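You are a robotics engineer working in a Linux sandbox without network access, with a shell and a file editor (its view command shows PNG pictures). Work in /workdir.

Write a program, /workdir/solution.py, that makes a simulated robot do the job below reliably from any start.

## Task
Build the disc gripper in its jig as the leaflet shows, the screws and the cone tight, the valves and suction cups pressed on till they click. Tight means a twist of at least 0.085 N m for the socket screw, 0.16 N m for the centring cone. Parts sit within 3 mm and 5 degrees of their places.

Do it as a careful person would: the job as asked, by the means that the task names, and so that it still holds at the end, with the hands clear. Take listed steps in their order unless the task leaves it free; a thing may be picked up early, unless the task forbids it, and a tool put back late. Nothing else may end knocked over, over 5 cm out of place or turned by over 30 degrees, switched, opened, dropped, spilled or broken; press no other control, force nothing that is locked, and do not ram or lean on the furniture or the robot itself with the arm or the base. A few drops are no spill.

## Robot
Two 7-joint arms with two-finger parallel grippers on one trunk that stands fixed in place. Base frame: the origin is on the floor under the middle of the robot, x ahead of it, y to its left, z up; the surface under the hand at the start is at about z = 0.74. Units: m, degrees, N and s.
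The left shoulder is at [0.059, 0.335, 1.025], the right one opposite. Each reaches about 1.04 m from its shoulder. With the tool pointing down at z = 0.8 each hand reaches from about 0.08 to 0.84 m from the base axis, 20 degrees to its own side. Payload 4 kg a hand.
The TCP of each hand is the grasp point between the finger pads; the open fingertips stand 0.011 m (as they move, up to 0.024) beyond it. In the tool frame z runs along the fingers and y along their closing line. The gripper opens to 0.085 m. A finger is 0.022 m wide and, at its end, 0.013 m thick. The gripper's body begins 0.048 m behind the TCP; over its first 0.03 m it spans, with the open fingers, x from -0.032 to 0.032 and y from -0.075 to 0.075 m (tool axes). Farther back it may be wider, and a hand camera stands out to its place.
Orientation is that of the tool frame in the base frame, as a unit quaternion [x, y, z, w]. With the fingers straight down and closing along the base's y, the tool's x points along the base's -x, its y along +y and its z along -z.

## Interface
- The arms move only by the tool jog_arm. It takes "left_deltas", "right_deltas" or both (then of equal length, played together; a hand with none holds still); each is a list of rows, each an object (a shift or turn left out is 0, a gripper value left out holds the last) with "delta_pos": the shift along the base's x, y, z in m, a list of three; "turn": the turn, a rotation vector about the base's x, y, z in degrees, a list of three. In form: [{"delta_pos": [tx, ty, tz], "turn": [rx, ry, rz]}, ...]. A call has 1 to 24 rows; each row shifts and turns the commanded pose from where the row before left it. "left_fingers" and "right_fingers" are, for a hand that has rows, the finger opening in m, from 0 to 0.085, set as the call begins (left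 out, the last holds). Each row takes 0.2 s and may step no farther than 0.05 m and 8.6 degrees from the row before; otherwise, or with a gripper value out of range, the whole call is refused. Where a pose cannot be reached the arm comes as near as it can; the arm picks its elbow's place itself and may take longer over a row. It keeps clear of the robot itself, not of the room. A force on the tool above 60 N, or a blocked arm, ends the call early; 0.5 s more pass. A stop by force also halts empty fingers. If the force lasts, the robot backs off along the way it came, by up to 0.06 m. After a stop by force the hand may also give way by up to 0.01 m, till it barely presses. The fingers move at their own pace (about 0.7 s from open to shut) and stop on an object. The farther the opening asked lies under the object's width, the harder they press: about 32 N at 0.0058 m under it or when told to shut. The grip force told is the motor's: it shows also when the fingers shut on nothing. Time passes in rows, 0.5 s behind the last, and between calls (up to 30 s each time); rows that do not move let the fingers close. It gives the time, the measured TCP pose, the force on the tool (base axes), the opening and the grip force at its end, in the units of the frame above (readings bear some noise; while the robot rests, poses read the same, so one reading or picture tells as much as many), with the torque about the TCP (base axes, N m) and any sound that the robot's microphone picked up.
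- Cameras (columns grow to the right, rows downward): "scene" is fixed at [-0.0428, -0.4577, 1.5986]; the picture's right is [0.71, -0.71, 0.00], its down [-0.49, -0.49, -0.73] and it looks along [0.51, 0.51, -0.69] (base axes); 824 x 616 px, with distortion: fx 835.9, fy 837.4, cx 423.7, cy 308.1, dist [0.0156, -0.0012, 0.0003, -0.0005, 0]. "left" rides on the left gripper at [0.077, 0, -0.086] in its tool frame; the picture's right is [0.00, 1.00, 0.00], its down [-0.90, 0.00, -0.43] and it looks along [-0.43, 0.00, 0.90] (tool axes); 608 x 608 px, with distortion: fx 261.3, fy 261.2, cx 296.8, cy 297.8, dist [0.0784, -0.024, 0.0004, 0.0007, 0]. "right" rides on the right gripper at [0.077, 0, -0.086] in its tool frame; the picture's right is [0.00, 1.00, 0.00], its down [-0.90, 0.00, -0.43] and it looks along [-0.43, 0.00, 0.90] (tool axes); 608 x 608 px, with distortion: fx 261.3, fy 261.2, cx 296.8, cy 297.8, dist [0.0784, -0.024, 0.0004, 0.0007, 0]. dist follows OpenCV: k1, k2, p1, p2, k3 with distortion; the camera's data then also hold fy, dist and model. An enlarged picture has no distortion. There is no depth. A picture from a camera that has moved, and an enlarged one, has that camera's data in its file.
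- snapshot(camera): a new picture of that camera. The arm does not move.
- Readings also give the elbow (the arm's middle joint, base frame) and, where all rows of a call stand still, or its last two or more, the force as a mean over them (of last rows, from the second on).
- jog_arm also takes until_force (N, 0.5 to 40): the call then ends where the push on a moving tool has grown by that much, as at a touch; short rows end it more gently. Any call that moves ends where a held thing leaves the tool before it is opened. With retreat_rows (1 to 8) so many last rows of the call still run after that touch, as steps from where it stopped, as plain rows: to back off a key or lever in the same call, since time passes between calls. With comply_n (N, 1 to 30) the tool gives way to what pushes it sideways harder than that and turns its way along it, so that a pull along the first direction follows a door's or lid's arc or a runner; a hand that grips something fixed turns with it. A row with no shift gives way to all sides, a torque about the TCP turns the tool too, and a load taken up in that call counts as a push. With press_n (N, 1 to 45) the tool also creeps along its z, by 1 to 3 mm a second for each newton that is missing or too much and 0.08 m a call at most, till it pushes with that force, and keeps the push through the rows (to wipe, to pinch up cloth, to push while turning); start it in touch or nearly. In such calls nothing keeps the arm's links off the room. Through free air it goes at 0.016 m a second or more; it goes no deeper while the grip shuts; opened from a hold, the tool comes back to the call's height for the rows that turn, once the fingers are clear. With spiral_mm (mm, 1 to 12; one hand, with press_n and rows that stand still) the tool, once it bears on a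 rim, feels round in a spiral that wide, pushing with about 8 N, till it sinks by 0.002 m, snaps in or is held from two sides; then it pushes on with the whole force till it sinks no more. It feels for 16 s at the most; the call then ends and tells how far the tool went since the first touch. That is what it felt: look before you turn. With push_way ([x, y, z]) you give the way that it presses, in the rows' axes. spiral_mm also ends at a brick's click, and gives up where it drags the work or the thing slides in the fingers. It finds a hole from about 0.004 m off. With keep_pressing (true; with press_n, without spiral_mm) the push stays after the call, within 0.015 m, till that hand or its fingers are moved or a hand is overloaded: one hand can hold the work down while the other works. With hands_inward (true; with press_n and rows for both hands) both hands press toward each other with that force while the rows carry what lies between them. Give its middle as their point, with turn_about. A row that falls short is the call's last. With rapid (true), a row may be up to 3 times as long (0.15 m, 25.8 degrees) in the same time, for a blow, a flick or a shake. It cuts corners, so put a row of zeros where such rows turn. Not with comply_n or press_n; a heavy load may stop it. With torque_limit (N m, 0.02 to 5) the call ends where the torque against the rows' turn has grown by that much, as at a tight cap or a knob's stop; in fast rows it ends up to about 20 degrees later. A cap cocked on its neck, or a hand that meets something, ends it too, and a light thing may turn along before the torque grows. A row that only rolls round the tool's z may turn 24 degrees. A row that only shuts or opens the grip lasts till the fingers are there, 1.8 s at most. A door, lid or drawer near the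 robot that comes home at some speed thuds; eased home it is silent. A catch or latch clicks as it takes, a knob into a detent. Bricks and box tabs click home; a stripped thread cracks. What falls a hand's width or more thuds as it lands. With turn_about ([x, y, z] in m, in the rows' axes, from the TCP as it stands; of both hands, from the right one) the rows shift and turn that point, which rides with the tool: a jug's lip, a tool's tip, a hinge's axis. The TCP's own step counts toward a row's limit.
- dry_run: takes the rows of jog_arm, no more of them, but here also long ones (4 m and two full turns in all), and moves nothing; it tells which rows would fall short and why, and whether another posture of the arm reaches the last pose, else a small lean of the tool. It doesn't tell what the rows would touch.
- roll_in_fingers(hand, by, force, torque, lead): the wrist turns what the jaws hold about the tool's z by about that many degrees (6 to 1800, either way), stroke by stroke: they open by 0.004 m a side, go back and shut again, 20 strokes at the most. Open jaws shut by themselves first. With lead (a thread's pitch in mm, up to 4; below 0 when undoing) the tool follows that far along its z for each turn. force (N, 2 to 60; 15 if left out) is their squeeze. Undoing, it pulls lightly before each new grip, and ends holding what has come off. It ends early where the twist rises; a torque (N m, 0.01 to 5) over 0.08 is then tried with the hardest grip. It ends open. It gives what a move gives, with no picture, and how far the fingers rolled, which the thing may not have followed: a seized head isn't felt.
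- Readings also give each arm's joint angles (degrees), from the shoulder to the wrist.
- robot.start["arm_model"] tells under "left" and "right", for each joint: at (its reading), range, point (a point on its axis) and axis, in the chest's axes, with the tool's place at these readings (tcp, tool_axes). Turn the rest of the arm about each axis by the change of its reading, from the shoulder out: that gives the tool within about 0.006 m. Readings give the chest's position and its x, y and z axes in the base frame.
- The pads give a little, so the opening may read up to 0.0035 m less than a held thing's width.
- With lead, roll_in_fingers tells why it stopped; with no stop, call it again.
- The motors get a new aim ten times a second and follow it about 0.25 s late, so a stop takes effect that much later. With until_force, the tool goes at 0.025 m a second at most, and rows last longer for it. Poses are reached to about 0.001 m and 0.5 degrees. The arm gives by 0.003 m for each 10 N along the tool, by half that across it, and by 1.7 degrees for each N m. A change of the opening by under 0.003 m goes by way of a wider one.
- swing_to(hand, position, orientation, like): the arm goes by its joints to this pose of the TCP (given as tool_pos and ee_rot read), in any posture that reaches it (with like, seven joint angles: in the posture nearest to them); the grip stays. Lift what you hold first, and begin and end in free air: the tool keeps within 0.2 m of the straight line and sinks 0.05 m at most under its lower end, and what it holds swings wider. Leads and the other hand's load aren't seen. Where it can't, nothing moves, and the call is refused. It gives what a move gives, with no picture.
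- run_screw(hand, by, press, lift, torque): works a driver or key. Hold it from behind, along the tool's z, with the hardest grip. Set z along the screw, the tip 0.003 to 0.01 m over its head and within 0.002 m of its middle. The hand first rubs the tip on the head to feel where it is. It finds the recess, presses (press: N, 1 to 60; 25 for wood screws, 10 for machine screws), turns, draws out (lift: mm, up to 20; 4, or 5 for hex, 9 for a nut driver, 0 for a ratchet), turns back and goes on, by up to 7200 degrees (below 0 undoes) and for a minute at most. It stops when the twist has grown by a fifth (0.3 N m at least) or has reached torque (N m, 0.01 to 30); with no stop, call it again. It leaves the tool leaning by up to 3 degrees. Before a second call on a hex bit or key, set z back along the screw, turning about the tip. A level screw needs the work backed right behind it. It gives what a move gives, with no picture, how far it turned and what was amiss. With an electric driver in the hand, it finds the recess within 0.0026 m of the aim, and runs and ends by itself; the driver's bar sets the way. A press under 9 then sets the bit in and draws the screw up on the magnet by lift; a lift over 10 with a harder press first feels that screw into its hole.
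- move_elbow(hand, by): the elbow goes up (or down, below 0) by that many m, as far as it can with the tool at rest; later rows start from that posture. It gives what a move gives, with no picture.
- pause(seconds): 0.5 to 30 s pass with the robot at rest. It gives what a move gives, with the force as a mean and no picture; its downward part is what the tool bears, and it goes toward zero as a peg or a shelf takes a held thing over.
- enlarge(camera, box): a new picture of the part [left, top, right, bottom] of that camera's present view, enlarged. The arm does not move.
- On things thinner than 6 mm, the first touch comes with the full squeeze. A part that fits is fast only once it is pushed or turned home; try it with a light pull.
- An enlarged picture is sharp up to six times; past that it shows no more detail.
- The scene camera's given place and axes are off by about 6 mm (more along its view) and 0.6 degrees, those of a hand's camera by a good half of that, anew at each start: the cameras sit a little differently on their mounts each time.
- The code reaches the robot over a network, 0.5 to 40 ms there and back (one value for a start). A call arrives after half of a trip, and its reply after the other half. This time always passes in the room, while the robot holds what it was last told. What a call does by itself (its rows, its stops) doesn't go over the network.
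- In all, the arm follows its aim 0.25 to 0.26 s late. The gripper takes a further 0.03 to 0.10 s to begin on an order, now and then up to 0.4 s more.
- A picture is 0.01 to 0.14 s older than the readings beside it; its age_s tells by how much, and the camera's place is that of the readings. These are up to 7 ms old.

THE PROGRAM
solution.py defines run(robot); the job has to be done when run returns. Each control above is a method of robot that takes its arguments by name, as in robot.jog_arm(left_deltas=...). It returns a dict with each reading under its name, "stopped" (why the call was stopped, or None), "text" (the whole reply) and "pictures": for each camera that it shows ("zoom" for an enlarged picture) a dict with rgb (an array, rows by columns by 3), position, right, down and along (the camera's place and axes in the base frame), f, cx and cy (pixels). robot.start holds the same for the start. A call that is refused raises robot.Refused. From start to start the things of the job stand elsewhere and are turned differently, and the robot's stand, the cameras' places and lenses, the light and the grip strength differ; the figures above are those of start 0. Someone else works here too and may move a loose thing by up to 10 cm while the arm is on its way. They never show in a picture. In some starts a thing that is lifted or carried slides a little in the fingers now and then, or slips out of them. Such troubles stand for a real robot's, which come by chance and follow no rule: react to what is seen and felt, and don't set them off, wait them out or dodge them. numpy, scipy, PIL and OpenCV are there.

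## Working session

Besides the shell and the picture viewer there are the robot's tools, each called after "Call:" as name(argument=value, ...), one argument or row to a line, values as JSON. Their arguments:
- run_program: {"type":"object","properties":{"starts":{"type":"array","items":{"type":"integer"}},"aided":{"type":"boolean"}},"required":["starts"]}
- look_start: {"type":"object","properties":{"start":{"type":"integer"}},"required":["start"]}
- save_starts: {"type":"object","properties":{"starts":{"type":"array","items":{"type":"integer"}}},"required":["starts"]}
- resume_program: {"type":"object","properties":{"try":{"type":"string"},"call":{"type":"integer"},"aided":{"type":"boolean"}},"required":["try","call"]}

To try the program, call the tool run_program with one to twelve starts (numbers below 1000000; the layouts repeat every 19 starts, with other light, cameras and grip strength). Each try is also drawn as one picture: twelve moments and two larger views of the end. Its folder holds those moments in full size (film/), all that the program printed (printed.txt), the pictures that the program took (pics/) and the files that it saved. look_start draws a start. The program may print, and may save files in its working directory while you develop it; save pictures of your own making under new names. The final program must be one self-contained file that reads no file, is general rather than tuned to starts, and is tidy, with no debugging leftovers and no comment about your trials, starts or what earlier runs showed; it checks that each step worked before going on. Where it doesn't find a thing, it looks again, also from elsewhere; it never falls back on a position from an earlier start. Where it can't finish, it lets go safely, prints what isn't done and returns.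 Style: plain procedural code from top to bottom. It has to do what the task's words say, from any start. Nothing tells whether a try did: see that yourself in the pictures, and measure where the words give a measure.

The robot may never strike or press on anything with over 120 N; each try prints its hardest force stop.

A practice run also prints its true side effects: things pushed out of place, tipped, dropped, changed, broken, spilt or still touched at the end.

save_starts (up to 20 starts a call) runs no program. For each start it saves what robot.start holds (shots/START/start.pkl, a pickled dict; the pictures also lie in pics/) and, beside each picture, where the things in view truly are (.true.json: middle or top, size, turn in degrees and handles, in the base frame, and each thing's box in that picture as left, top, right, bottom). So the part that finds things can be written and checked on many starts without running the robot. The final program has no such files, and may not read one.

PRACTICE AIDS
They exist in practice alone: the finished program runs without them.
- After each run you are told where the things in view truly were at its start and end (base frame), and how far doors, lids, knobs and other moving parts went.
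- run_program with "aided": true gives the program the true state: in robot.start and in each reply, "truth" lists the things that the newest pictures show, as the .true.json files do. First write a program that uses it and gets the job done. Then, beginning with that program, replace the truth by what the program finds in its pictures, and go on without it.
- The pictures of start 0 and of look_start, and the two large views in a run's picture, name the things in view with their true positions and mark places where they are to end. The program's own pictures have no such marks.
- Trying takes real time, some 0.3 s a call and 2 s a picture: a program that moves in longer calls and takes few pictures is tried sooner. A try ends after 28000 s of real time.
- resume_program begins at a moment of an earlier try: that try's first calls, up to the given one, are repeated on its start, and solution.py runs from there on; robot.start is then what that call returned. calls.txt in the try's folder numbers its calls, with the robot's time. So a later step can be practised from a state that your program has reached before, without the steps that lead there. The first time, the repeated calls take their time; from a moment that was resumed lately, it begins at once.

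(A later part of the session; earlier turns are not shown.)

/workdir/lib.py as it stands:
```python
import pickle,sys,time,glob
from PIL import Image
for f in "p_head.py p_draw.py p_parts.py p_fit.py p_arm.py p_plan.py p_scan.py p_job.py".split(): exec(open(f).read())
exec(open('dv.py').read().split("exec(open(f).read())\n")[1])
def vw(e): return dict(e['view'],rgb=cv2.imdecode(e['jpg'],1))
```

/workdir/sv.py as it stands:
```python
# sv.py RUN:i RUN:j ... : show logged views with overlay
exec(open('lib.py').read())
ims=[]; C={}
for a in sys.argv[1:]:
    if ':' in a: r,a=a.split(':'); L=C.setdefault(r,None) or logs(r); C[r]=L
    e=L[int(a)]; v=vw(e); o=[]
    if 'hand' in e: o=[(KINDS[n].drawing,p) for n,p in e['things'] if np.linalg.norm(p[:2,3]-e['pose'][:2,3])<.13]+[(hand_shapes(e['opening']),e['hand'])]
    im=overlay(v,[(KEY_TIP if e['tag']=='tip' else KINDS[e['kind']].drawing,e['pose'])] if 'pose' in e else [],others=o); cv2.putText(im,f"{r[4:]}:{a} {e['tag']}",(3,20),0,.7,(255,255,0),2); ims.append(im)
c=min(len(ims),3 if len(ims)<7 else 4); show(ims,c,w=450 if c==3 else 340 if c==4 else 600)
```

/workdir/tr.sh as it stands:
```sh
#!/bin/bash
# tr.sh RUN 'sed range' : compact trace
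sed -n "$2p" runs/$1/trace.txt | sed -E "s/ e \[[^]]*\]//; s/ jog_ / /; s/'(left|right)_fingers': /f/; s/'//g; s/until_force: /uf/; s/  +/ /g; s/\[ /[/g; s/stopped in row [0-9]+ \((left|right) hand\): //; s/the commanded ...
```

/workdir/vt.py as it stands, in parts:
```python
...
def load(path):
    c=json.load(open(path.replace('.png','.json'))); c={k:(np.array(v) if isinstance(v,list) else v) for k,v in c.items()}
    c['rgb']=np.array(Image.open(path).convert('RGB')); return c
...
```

Call:
run_program(
  starts=[7,16],
)

```text
start 7: the program ran to its end; ended at 256 s after 139 calls; force stops 0; side effects: none; picture: runs/021_start7/film.png
truly, at the start (base frame, m): wrist block middle [0.606, 0.345, 0.765], turned -121.0 degrees; cross plate middle [0.765, -0.036, 0.759], turned 1.0 degrees; coil spring middle [0.569, -0.184, 0.751], turned 152.0 degrees; coil spring middle [0.577, -0.503, 0.751], turned 171.0 degrees; coil spring middle [0.485, -0.055, 0.751], turned 125.0 degrees; coil spring middle [0.542, -0.134, 0.751], turned 138.0 degrees; socket screw middle [0.738, -0.27, 0.775], turned -90.0 degrees; socket screw middle [0.738, -0.31, 0.775], turned -90.0 degrees; centring cone middle [0.691, 0.101, 0.764], turned -142.0 degrees; red air valve middle [0.487, 0.237, 0.752], turned -90.0 degrees; red air valve middle [0.74, 0.094, 0.752], turned 5.0 degrees; red air valve middle [0.615, 0.098, 0.752], turned -98.0 degrees; red air valve middle [0.588, 0.264, 0.752], turned 24.0 degrees; suction cup middle [0.532, -0.293, 0.751], turned -23.0 degrees; suction cup middle [0.735, -0.2, 0.751], turned -128.0 degrees; suction cup middle [0.585, -0.407, 0.751], turned 30.0 degrees
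truly, at the end (base frame, m): wrist block middle [0.618, -0.08, 0.79], turned -90.0 degrees; cross plate middle [0.618, -0.081, 0.822], turned -90.0 degrees; coil spring middle [0.569, -0.184, 0.751], turned 152.0 degrees; coil spring middle [0.577, -0.503, 0.751], turned 171.0 degrees; coil spring middle [0.485, -0.055, 0.751], turned 125.0 degrees; coil spring middle [0.542, -0.134, 0.751], turned 138.0 degrees; socket screw middle [0.618, -0.099, 0.811], turned -105.0 degrees; socket screw middle [0.738, -0.31, 0.775], turned -90.0 degrees; centring cone middle [0.691, 0.101, 0.764], turned -142.0 degrees; red air valve middle [0.487, 0.237, 0.752], turned -90.0 degrees; red air valve middle [0.74, 0.094, 0.752], turned 5.0 degrees; red air valve middle [0.615, 0.098, 0.752], turned -98.0 degrees; red air valve middle [0.588, 0.264, 0.752], turned 24.0 degrees; suction cup middle [0.532, -0.293, 0.751], turned -23.0 degrees; suction cup middle [0.735, -0.2, 0.751], turned -128.0 degrees; suction cup middle [0.585, -0.407, 0.751], turned 30.0 degrees
the screw is not where it was
Not finished: not found: screw

start 16: the program ran to its end; ended at 305 s after 135 calls; force stops 0; side effects: grip key is still touched; picture: runs/021_start16/film.png
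truly, at the start (base frame, m): wrist block middle [0.629, 0.179, 0.765], turned -174.0 degrees; cross plate middle [0.78, 0.321, 0.759], turned -85.0 degrees; coil spring middle [0.657, 0.123, 0.751], turned -124.0 degrees; coil spring middle [0.717, -0.071, 0.751], turned 53.0 degrees; coil spring middle [0.786, -0.041, 0.751], turned 56.0 degrees; coil spring middle [0.593, -0.26, 0.751], turned 166.0 degrees; socket screw middle [0.738, -0.17, 0.775], turned -90.0 degrees; socket screw middle [0.738, -0.21, 0.775], turned -90.0 degrees; centring cone middle [0.642, 0.282, 0.764], turned -11.0 degrees; red air valve middle [0.52, 0.522, 0.752], turned 158.0 degrees; red air valve middle [0.65, 0.44, 0.752], turned 155.0 degrees; red air valve middle [0.717, 0.062, 0.752], turned -82.0 degrees; red air valve middle [0.604, 0.401, 0.752], turned -154.0 degrees; suction cup middle [0.729, 0.186, 0.751], turned -20.0 degrees; suction cup middle [0.667, 0.078, 0.751], turned 110.0 degrees; suction cup middle [0.602, -0.111, 0.751], turned 95.0 degrees
truly, at the end (base frame, m): wrist block middle [0.618, 0.021, 0.79], turned -90.0 degrees; cross plate middle [0.618, 0.02, 0.822], turned 0.0 degrees; coil spring middle [0.657, 0.123, 0.751], turned -124.0 degrees; coil spring middle [0.717, -0.071, 0.751], turned 53.0 degrees; coil spring middle [0.786, -0.041, 0.751], turned 56.0 degrees; coil spring middle [0.593, -0.26, 0.751], turned 166.0 degrees; socket screw middle [0.618, 0.04, 0.811], turned 30.0 degrees; socket screw middle [0.618, 0.002, 0.811], turned -6.0 degrees; centring cone middle [0.642, 0.282, 0.764], turned -11.0 degrees; red air valve middle [0.52, 0.522, 0.752], turned 158.0 degrees; red air valve middle [0.65, 0.44, 0.752], turned 155.0 degrees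; red air valve middle [0.717, 0.062, 0.752], turned -82.0 degrees; red air valve middle [0.604, 0.401, 0.752], turned -154.0 degrees; suction cup middle [0.729, 0.186, 0.751], turned -20.0 degrees; suction cup middle [0.667, 0.078, 0.751], turned 110.0 degrees; suction cup middle [0.602, -0.111, 0.751], turned 95.0 degrees
Not finished: x
```

```bash
cd /workdir; grep -E "screw" runs/021_start7/trace.txt | grep -v scan | sed -E 's/ +/ /g' | cut -c1-110; W=150 ./tr.sh 021_start16 '/== key/,$' T | grep -E "CHECK|TIP|tip|press|measure" | sed -E 's/\{[^}]*\}//'; n=$(python3 -c "
import pickle;print(len(pickle.load(open('runs/021_start16/log.pkl','rb')))-1)"); m=$(grep UNSEEN runs/021_start7/trace.txt | head -1 | awk '{print $3}'); python3 sv.py 021_start7:$m 021_start16:$((n-4)) $((n-3)) $((n-2)) $((n-1)) $n
```

```text
CHECKPOINT screw 59
== screw ('right', 3.1, 4.4, 12) 0.5
 measure screw 21 [ 0.6 -2. -1.1 -0. 0. 0. ] [ 737.7 -271.2 764. ] 0.79 
 grip screw 22 [-0.6 0.4 0. -1.2 0. -0. ] [-5.3 0.4 36.8] 0.79 
 grip screw 23 [ 0. 0.1 0.2 -0.2 0.2 0. ] [-6.3 0.4 38.4] 0.83 
 measure screw 25 [-1.3 1.5 -1.4 -0. -0. 0. ] [615.6 -98.8 799.3] 0.7 
== screw ('right', 2.3, 4.4, 12) 0.2
 measure screw 26 [ 2.2 -1. 1.2 0. -0. -0. ] [ 737. -308.8 764. ] 0.5 UNSEEN
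!! TROUBLE the screw is not where it was
 measure key 31 [-3.4 -1.1 0.1 -0. -0. 0.2] [734. -275.8 765. ] 0.96 
CHECKPOINT held 105
 measure plate 32 [0.9 -0.7 -0.2 0.3 0. -1. ] [617.8 19.8 803.1] 0.96 
 measure plate 33 [-0.8 -0. 1. 0.2 -0. -0. ] [617.1 19.7 804. ] 0.95 
 tip 34 [0.3 -0.71 103.08] 0.47
 measure plate 35 [0.3 1.1 -0.5 0.2 0. 0. ] [617.3 20.8 803.6] 0.96 
 TIP [-19. 0. 20.3]
#118 273.8 r  [617.7 2.5 927. ] y-285 F [0.3, 0.1, 3.4] T [-0.07, 0.03, 0.02] o 0.0157 38.2 
 TIP [-18.8 -0.7 20.4]
#119 275.1 r  [618. 2.6 927. ] y-300 F [0.3, 0.2, 3.3] T [0.04, 0.0, 0.02] o 0.0157 37.7 
 TIP [-18.7 -1. 20.4]
#121 276.5 r  [618. 2.6 926.9] y46 F [0.9, -0.4, 2.9] T [-0.04, -0.05, 0.03] o 0.0157 37.7 
 TIP [-18.9 -1.3 20.3]
#122 277.8 r  [617.8 2.5 926.9] y30 F [-0.3, 0.3, 3.2] T [-0.01, 0.01, -0.01] o 0.0157 38.1 
 TIP [-18.5 -0.7 20.3]
#124 279.1 r  [617.8 2.7 926.9] y15 F [0.1, 0.4, 0.4] T [-0.03, 0.03, -0.01] o 0.0157 37.6 
 TIP [-18.1 -0.3 20.3]
#125 280.1 r  [617.1 2.7 927.7] y9 F [1.4, 0.7, -1.5] T [0.0, 0.0, 0.0] o 0.0157 37.9 [right hand out of reach, approached as far as the a
 TIP [-18.3 0.4 21.1]
#127 280.9 r  [618.6 3. 928.2] y9 F [-0.4, 0.8, 0.2] T [0.0, -0.01, 0.01] o 0.0157 38.4 [right hand out of reach, approached as far as the
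 TIP [-18. -1.1 21.6]
#128 281.6 r  [618.6 3.1 928. ] y9 F [-0.4, -0.2, -0.8] T [0.05, -0.04, -0.03] o 0.0157 37.8 [right hand out of reach, approached as far a
 TIP [-18.1 -1.1 21.4]
```

View /tmp/a.png

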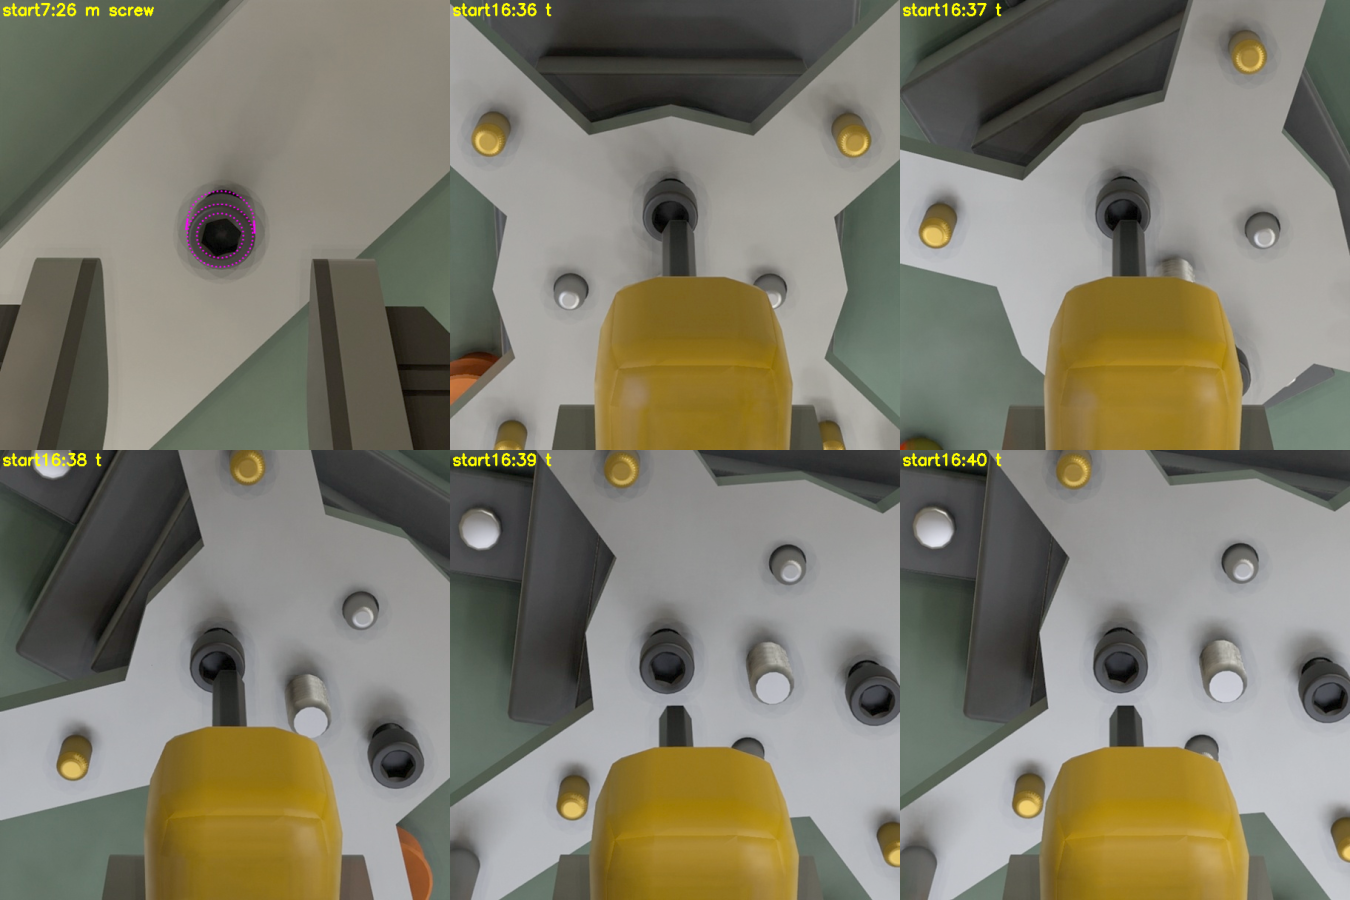

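```bash
cd /workdir && ls && wc -l p_*.py d_log.py x_*.py && cat mk.sh
```

```text
ba.py
build.py
d_log.py
d_truth.py
devlib.py
dv.py
e0.py
e1.py
e2.py
e3.py
e4.py
ed.py
lib.py
mk.sh
ml.py
mont.py
old_job.py
p_arm.py
p_draw.py
p_fit.py
p_head.py
p_job.py
p_parts.py
p_plan.py
p_scan.py
pics
runs
shots
solution.py
st.py
start0
sv.py
t1.py
t2.py
t3.py
t4.py
tr.sh
vt.py
x_key.py
x_survey.py
  185 p_arm.py
   58 p_draw.py
  185 p_fit.py
   76 p_head.py
  396 p_job.py
   53 p_parts.py
  129 p_plan.py
  184 p_scan.py
   84 d_log.py
   15 x_key.py
    2 x_survey.py
 1367 total
#!/bin/bash
# mk.sh [extra files] : dev build ; mk.sh final : final build
F="p_head.py p_draw.py p_parts.py p_fit.py p_arm.py p_plan.py p_scan.py p_job.py"
if [ "$1" = final ]; then cat $F > solution.py; else cat $F d_log.py "$@" > solution.py; fi
python3 -c "import ast;ast.parse(open('solution.py').read())" && python3 -m pyflakes solution.py 2>/dev/null | head
```

```bash
cd /workdir && cat p_head.py p_parts.py p_arm.py
```

```text
"""Builds the disc gripper in its jig with two arms and their hand cameras.

Lengths are in metres and angles in degrees, except in the part drawings, which are in millimetres.
A pose is a 4 x 4 matrix in the base frame.
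"""
from dataclasses import dataclass
from itertools import product
from types import SimpleNamespace

import cv2
import numpy as np
from scipy import ndimage
from scipy.spatial.transform import Rotation

MM = 0.001
UP = np.array([0.0, 0.0, 1.0])


# ---------------------------------------------------------------- poses

def pose_of(position=(0, 0, 0), turn=None):
    pose = np.eye(4)
    pose[:3, 3] = position
    if turn is not None:
        pose[:3, :3] = turn
    return pose


def rotation(vector):
    return Rotation.from_rotvec(np.asarray(vector, float), degrees=True).as_matrix()


def rotation_vector(turn):
    return Rotation.from_matrix(turn).as_rotvec(degrees=True)


def upright(position, yaw=0.0):
    return pose_of(position, rotation([0, 0, yaw]))


def shifted(pose, shift):
    return pose_of(pose[:3, 3] + shift, pose[:3, :3])


def nudged(pose, change):
    """The pose shifted by change[:3] and turned about its own origin by change[3:]."""
    return pose_of(pose[:3, 3] + change[:3], rotation(change[3:]) @ pose[:3, :3])


def difference(pose, origin):
    return np.r_[pose[:3, 3] - origin[:3, 3], rotation_vector(pose[:3, :3] @ origin[:3, :3].T)]


def transform(pose, points):
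    return np.asarray(points, float) @ pose[:3, :3].T + pose[:3, 3]


def inverse(pose):
    return pose_of(-pose[:3, :3].T @ pose[:3, 3], pose[:3, :3].T)


def unit(vectors):
    return vectors / (np.linalg.norm(vectors, axis=-1, keepdims=True) + 1e-12)


def wrap(angle, period=360.0):
    return (angle + period / 2) % period - period / 2


def yaw_of(pose):
    return np.degrees(np.arctan2(-pose[0, 1], pose[1, 1]))


def lean_of(pose):
    return np.degrees(np.arccos(np.clip(pose[2, 2], -1, 1)))



JIG = [pocket(oblong(25.1, 37.1), 41), prism(oblong(56.2, 68.3), 26, 41, "top"),
       prism(oblong(78.3, 98.2), 0, 26, "top"), prism(oblong(23.3, 145.9), 0, 7.2, "top"),
       hole(4.4, 10.1, (0, 62)), hole(4.4, 10.1, (0, -62))]
RACK = [lathe([(11.9, 33), (11.9, 60.3)], rings=[1]), hole(4.7, 60.3), prism(oblong(40, 159, (0, 44.5)), 0, 33, "top"),
        prism(oblong(23.2, 202, (0, 44.5)), 0, 6, "top"), hole(4.6, 9, (0, -46.8)), hole(4.6, 9, (0, 135.8)),
        hole(3.25, 33, (0, 64.5)), hole(3.25, 33, (0, 104.5))]
KEY = [rounded_box((16, 70, 20), (0, 0, 107), 5), prism(oblong(15, 68), 98, 116, ""),
       lathe([(2.6, 0.6), (2.6, 97)], rings=[0])]
KEY_TIP = [lathe([(2.6, 0.5), (2.6, 11)], rings=[0])]
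BLOCK = ([lathe([(28.05, 17.8), (28.05, 38)]), prism(oblong(36, 24), 0, 16, "")]
         + [peg(3, 38, 50.4, at, 1.07) for at in spokes(19.05, 90, 2)]
         + [hole(2.93, 38, at) for at in spokes(19.05, 0, 2)])
PLATE_OUTLINE = [rotation([0, 0, 45 + 90 * quarter])[:2, :2] @ corner for quarter in range(4)
                 for corner in [(24.05, -24.05), (32, -11.05), (74, -11.05), (81.8, -7.8), (85, 0), (81.8, 7.8),
                                (74, 11.05), (32, 11.05)]]
NIPPLES, POSTS = spokes(45, 45), spokes(74, 45)
PLATE = ([prism(PLATE_OUTLINE, 0, 8, "top"), peg(3.45, 8, 21.8, (0, 0), 0.5)] + [hole(3.27, 8, at) for at in spokes(19)]
         + [peg(2.93, 8, 17.5, at, 0.7) for at in NIPPLES] + [peg(3.95, 8, 38.4, at) for at in POSTS])
SCREW = [lathe([(3.05, 0), (3.05, 15.86), (4.88, 15.86), (4.88, 21.5), (4.63, 21.9)], rings=[2, 4]), hole(3.28, 21.9)]
CONE = [lathe([(11, 0), (11, 17.8), (18.78, 17.8), (18.78, 30), (18.16, 31.1), (5.47, 48.55)], rings=[2, 4, 5])]
VALVE = [lathe([(7, 1), (7, 10.85), (7.53, 11.15), (7.53, 23.2), (6.76, 24.4)], rings=[0, 2, 4])]
SPRING = [lathe([(6.6, 1.5), (6.6, 21.35)]), hole(5.12, 21.65)]
CUP = [lathe([(8, 0), (8, 9.5), (12.53, 12.5), (8.3, 16.3), (13, 21.95), (12.7, 22.4), (5.2, 16.25)], rings=[0, 2, 4]),
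       hole(4.2, 16.55)]


def kind_of(name, drawing, tint, count, repeat=0, match=0.6, **lengths):
    """What the program knows of one kind of thing.

    repeat: the turn after which it looks the same (0 if round).
    match: the share of its edges that a picture must show for it to count as seen.
    width: across the grip. hold: the TCP's height over its foot.
    gap: how high over its seat it is lined up. back: how far the hand steps back there to see past it.
    entry: if it bears higher than this over its seat, it has missed the opening.
    """
    lengths = {name: length * MM for name, length in {"back": 0, **lengths}.items()}
    return SimpleNamespace(name=name, drawing=drawing, tint=tint, count=count, repeat=repeat, match=match, **lengths)


KINDS = {kind.name: kind for kind in [
    kind_of("jig", JIG, "grey", 1, 180, 0.5, radius=75, height=40),
    kind_of("rack", RACK, "grey", 1, 360, 0.5, radius=60, height=60),
    kind_of("key", KEY, "yellow", 1, 360, 0.3, radius=36, height=117, width=16, hold=105, gap=42, entry=20),
    kind_of("block", BLOCK, "blue", 1, 180, radius=28, height=50, width=56, hold=41, gap=24, back=35, entry=8),
    kind_of("plate", PLATE, "grey", 1, 90, 0.5, radius=85, height=38, width=68, hold=19.5, gap=20, back=40, entry=6),
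    kind_of("screw", SCREW, "grey", 2, 0, 0.5, radius=5, height=22, width=10, hold=36, gap=18, back=50, entry=7),
    kind_of("cone", CONE, "grey", 1, 0, 0.5, radius=19, height=48, width=37, hold=36, gap=22, back=50, entry=9),
    kind_of("valve", VALVE, "red", 4, 0, 0.5, radius=7.5, height=24, width=14.8, hold=29, gap=17, back=55, entry=6),
    kind_of("spring", SPRING, "grey", 4, 0, 0.33, radius=7, height=22, width=13.7, hold=28, gap=37, back=50, entry=8),
    kind_of("cup", CUP, "orange", 4, 0, 0.5, radius=13, height=22, width=25, hold=29, gap=18, back=50, entry=6)]}
IN_RACK = [("key", (0, 0, 25)), ("screw", (0, 64.5, 24)), ("screw", (0, 104.5, 24))]


# ---------------------------------------------------------------- moving the arms

TABLE = 0.74
DOWN = rotation([0, 180, 0])
CAMERA_MOUNT = pose_of([0.0766, 0, -0.0866], rotation([0, -25.5, 0]) @ rotation([0, 0, 90]))
LENS = np.array([[261.3, 0, 296.8], [0, 261.2, 297.8], [0, 0, 1]])
DISTORTION = np.array([0.0784, -0.024, 0.0004, 0.0007, 0])
READING_NOISE = 0.7 * MM
WRIST_TO_TCP = 0.3095
ARM_LENGTH = 0.724
HOVER = 0.045
LEANS = (0, 12, -12, 24, -24)
SCREW_TORQUE = 0.15
CONE_TORQUE = 0.25


class Trouble(Exception):
    """A step did not go as planned, and may be tried again."""


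class Lost(Trouble):
    """A part has to be looked for again."""

    def __init__(self, part, what):
        super().__init__(f"the {part.kind.name} {what}")
        self.part = part


class GiveUp(Exception):
    """The job cannot be finished."""


def tool_pose(position, yaw, lean=(0, 0, 0)):
    return pose_of(position, rotation(lean) @ rotation([0, 0, yaw]) @ DOWN)


def tool_lean(pose):
    return unit(np.cross(-UP, pose[:3, 2])) * (180 - lean_of(pose))


def bearing(hand, position):
    return np.degrees(np.arctan2(position[1] - hand.shoulder[1], position[0] - hand.shoulder[0]))


def wrist_roll(hand, pose):
    """How far the tool is turned from the middle of the wrist's travel."""
    yaw = yaw_of(pose_of(turn=rotation(-tool_lean(pose)) @ pose[:3, :3]))
    return wrap(yaw - bearing(hand, pose[:3, 3] - WRIST_TO_TCP * pose[:3, 2]) - 160 * hand.sign)


def tool_yaw(hand, pose):
    """The tool's yaw, counted on through the wrist's travel."""
    return wrist_roll(hand, pose) + bearing(hand, pose[:3, 3] - WRIST_TO_TCP * pose[:3, 2]) + 160 * hand.sign


def stretch(hand, pose):
    return np.linalg.norm(pose[:3, 3] - WRIST_TO_TCP * pose[:3, 2] - hand.shoulder)


def read_pose(reply, side):
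    return pose_of(reply[side + "_tool_pos"], Rotation.from_quat(reply[side + "_ee_rot"]).as_matrix())


def new_hand(reply, side):
    sign = 1 if side == "left" else -1
    return SimpleNamespace(side=side, sign=sign, shoulder=np.array([0.06, 0.33 * sign, 1.025]), mount=CAMERA_MOUNT,
                           pose=read_pose(reply, side), doubt=READING_NOISE, pictured=False,
                           opening=reply[side + "_opening"], part=None, grip=None)


def blend_in(hand, measured):
    """Weighs a noisy reading against where the hand was sent."""
    change = difference(measured, hand.pose)
    if np.linalg.norm(change[:3]) > 4.5 * MM or np.linalg.norm(change[3:]) > 0.8:
        hand.doubt = 0.01
    if hand.doubt > READING_NOISE:
        gain = hand.doubt ** 2 / (hand.doubt ** 2 + READING_NOISE ** 2)
        hand.pose = nudged(hand.pose, gain * change)
        hand.doubt *= np.sqrt(1 - gain)


def command(job, hand, control, doubt=0.01, /, **arguments):
    """Runs one of the robot's controls and takes in the hand's readings."""
    job.reply = getattr(job.robot, control)(**arguments)
    reading = read_pose(job.reply, hand.side)
    if job.reply["stopped"] and "until_force" in arguments:
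        hand.pose = shifted(hand.pose, UP * (reading[2, 3] - hand.pose[2, 3]))
    hand.doubt = np.hypot(hand.doubt, doubt)
    blend_in(hand, reading)
    hand.opening, hand.pictured = job.reply[hand.side + "_opening"], False
    if hand.part and hand.opening < hand.part.kind.width - 0.005:
        raise Trouble(f"the {hand.part.kind.name} has slipped from the fingers")
    return job.reply


def poses_between(hand, start, end, shares):
    yaws = tool_yaw(hand, start), tool_yaw(hand, end)
    if np.linalg.norm(difference(end, start)[3:]) < 20 and abs(wrist_roll(hand, start)) > 170:
        yaws = yaws[0], yaws[0] + wrap(yaws[1] - yaws[0])
    return [tool_pose((1 - s) * start[:3, 3] + s * end[:3, 3], (1 - s) * yaws[0] + s * yaws[1],
                      (1 - s) * tool_lean(start) + s * tool_lean(end)) for s in shares]


def rows_through(hand, corners, step):
    """Rows that lead through the poses, easing in and out of each leg."""
    poses = [hand.pose]
    for end in corners:
        sketch = poses_between(hand, poses[-1], end, np.linspace(0, 1, 5))
        legs = np.array([difference(b, a) for a, b in zip(sketch, sketch[1:])])
        size = 4 * max(np.linalg.norm(legs[:, :3], axis=1).max() / step, np.linalg.norm(legs[:, 3:], axis=1).max() / 8)
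        count = int(np.ceil(size))
        paces = np.r_[0.5, np.ones(count - 1), 0.5] if count > 2 else np.ones(count)
        poses += poses_between(hand, poses[-1], end, np.cumsum(paces) / max(paces.sum(), 1))
    return [difference(b, a) for a, b in zip(poses, poses[1:])]


def move(job, hand, *corners, step=0.035, fingers=None, rest=1, **options):
    """Moves through the poses in straight lines. Tells whether a touch that it felt for has stopped it."""
    changes = rows_through(hand, corners, step) + [np.zeros(6)] * rest
    if fingers is not None:
        options[hand.side + "_fingers"] = float(fingers)
    for first in range(0, len(changes), 24):
        batch = changes[first:first + 24]
        for change in batch:
            hand.pose = nudged(hand.pose, change)
        way = sum(0.004 * np.linalg.norm(c[:3]) + 1e-5 * np.linalg.norm(c[3:]) for c in batch)
        options[hand.side + "_deltas"] = [{"delta_pos": c[:3].tolist(), "turn": c[3:].tolist()} for c in batch]
        if command(job, hand, "jog_arm", 0.01 if "press_n" in options else way + 0.1 * MM, **options)["stopped"]:
            if "until_force" not in options and "press_n" not in options:
                raise Trouble(f"the {hand.side} arm was stopped: {job.reply['stopped']}")
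            return True
    return False


def set_fingers(job, hand, opening):
    move(job, hand, fingers=opening, rest=5)
    return hand.opening


# ---------------------------------------------------------------- looking with a hand's camera

def enlarged(job, hand, box):
    picture = job.robot.enlarge(camera=hand.side, box=[int(round(v)) for v in box])["pictures"]["zoom"]
    if not hand.pictured:
        axes = np.array([picture[name] for name in ("right", "down", "along")]).T
        blend_in(hand, pose_of(picture["position"], Rotation.from_matrix(axes).as_matrix()) @ inverse(CAMERA_MOUNT))
        hand.pictured = True
    return {"rgb": np.asarray(picture["rgb"]), "f": picture["f"], "centre": np.array([picture["cx"], picture["cy"]]),
            "pose": hand.pose @ hand.mount}


def view_of(job, hand, point, radius):
    """An enlarged picture of what lies within the radius of the point."""
    local = transform(inverse(hand.pose @ hand.mount), point)
    pixel = cv2.projectPoints(local[None], np.zeros(3), np.zeros(3), LENS, DISTORTION)[0].ravel()
    half = np.clip(LENS[0, 0] * radius / local[2], 50, 300)
    u, v = np.clip(pixel, half, 608 - half)
    return enlarged(job, hand, (u - half, v - half, u + half, v + half))


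def pad_edges(opening):
    """The sharp edges of both finger pads, in the tool frame (mm)."""
    ends = []
    for side in (-1, 1):
        face, joint, back = (side * (opening / 2 + depth) for depth in (0.08, 1.66, 6.72))
        ends += [((11, y, -12.7), (11, y, 18)) for y in (face, joint, back)]
        ends += [((11, face, -13.7), (11, back, -13.7)), ((10, face, -13.7), (-10, face, -13.7)),
                 ((-11, face, -13.7), (-11, joint + side, -13.7)), ((-11, face, -12.7), (-11, face, 18)),
                 ((10, face + side / 2, 21.96), (10, back - side / 2, 21.96))]
    return [strokes(*ends)]


def calibrate(job, hand):
    """Finds how the camera really sits on the hand, from a picture of the hand's own pads."""
    set_fingers(job, hand, 0.03)
    view = view_of(job, hand, transform(hand.pose, [0, 0, 0.003]), 0.029)
    view["pose"] = CAMERA_MOUNT
    pads = pad_edges(30.26)
    depths = [pose_of(CAMERA_MOUNT[:3, 2] * depth * MM) for depth in range(-9, 10)]
    seen, share = refine(view, pads, search(view, pads, depths, 0.009, level=False), [0.003] * 3 + [0.5] * 3)
    if share > 0.8:
        hand.mount = pose_of(turn=rotation([0, -0.12, 0])) @ inverse(seen) @ CAMERA_MOUNT
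    return share > 0.8
```

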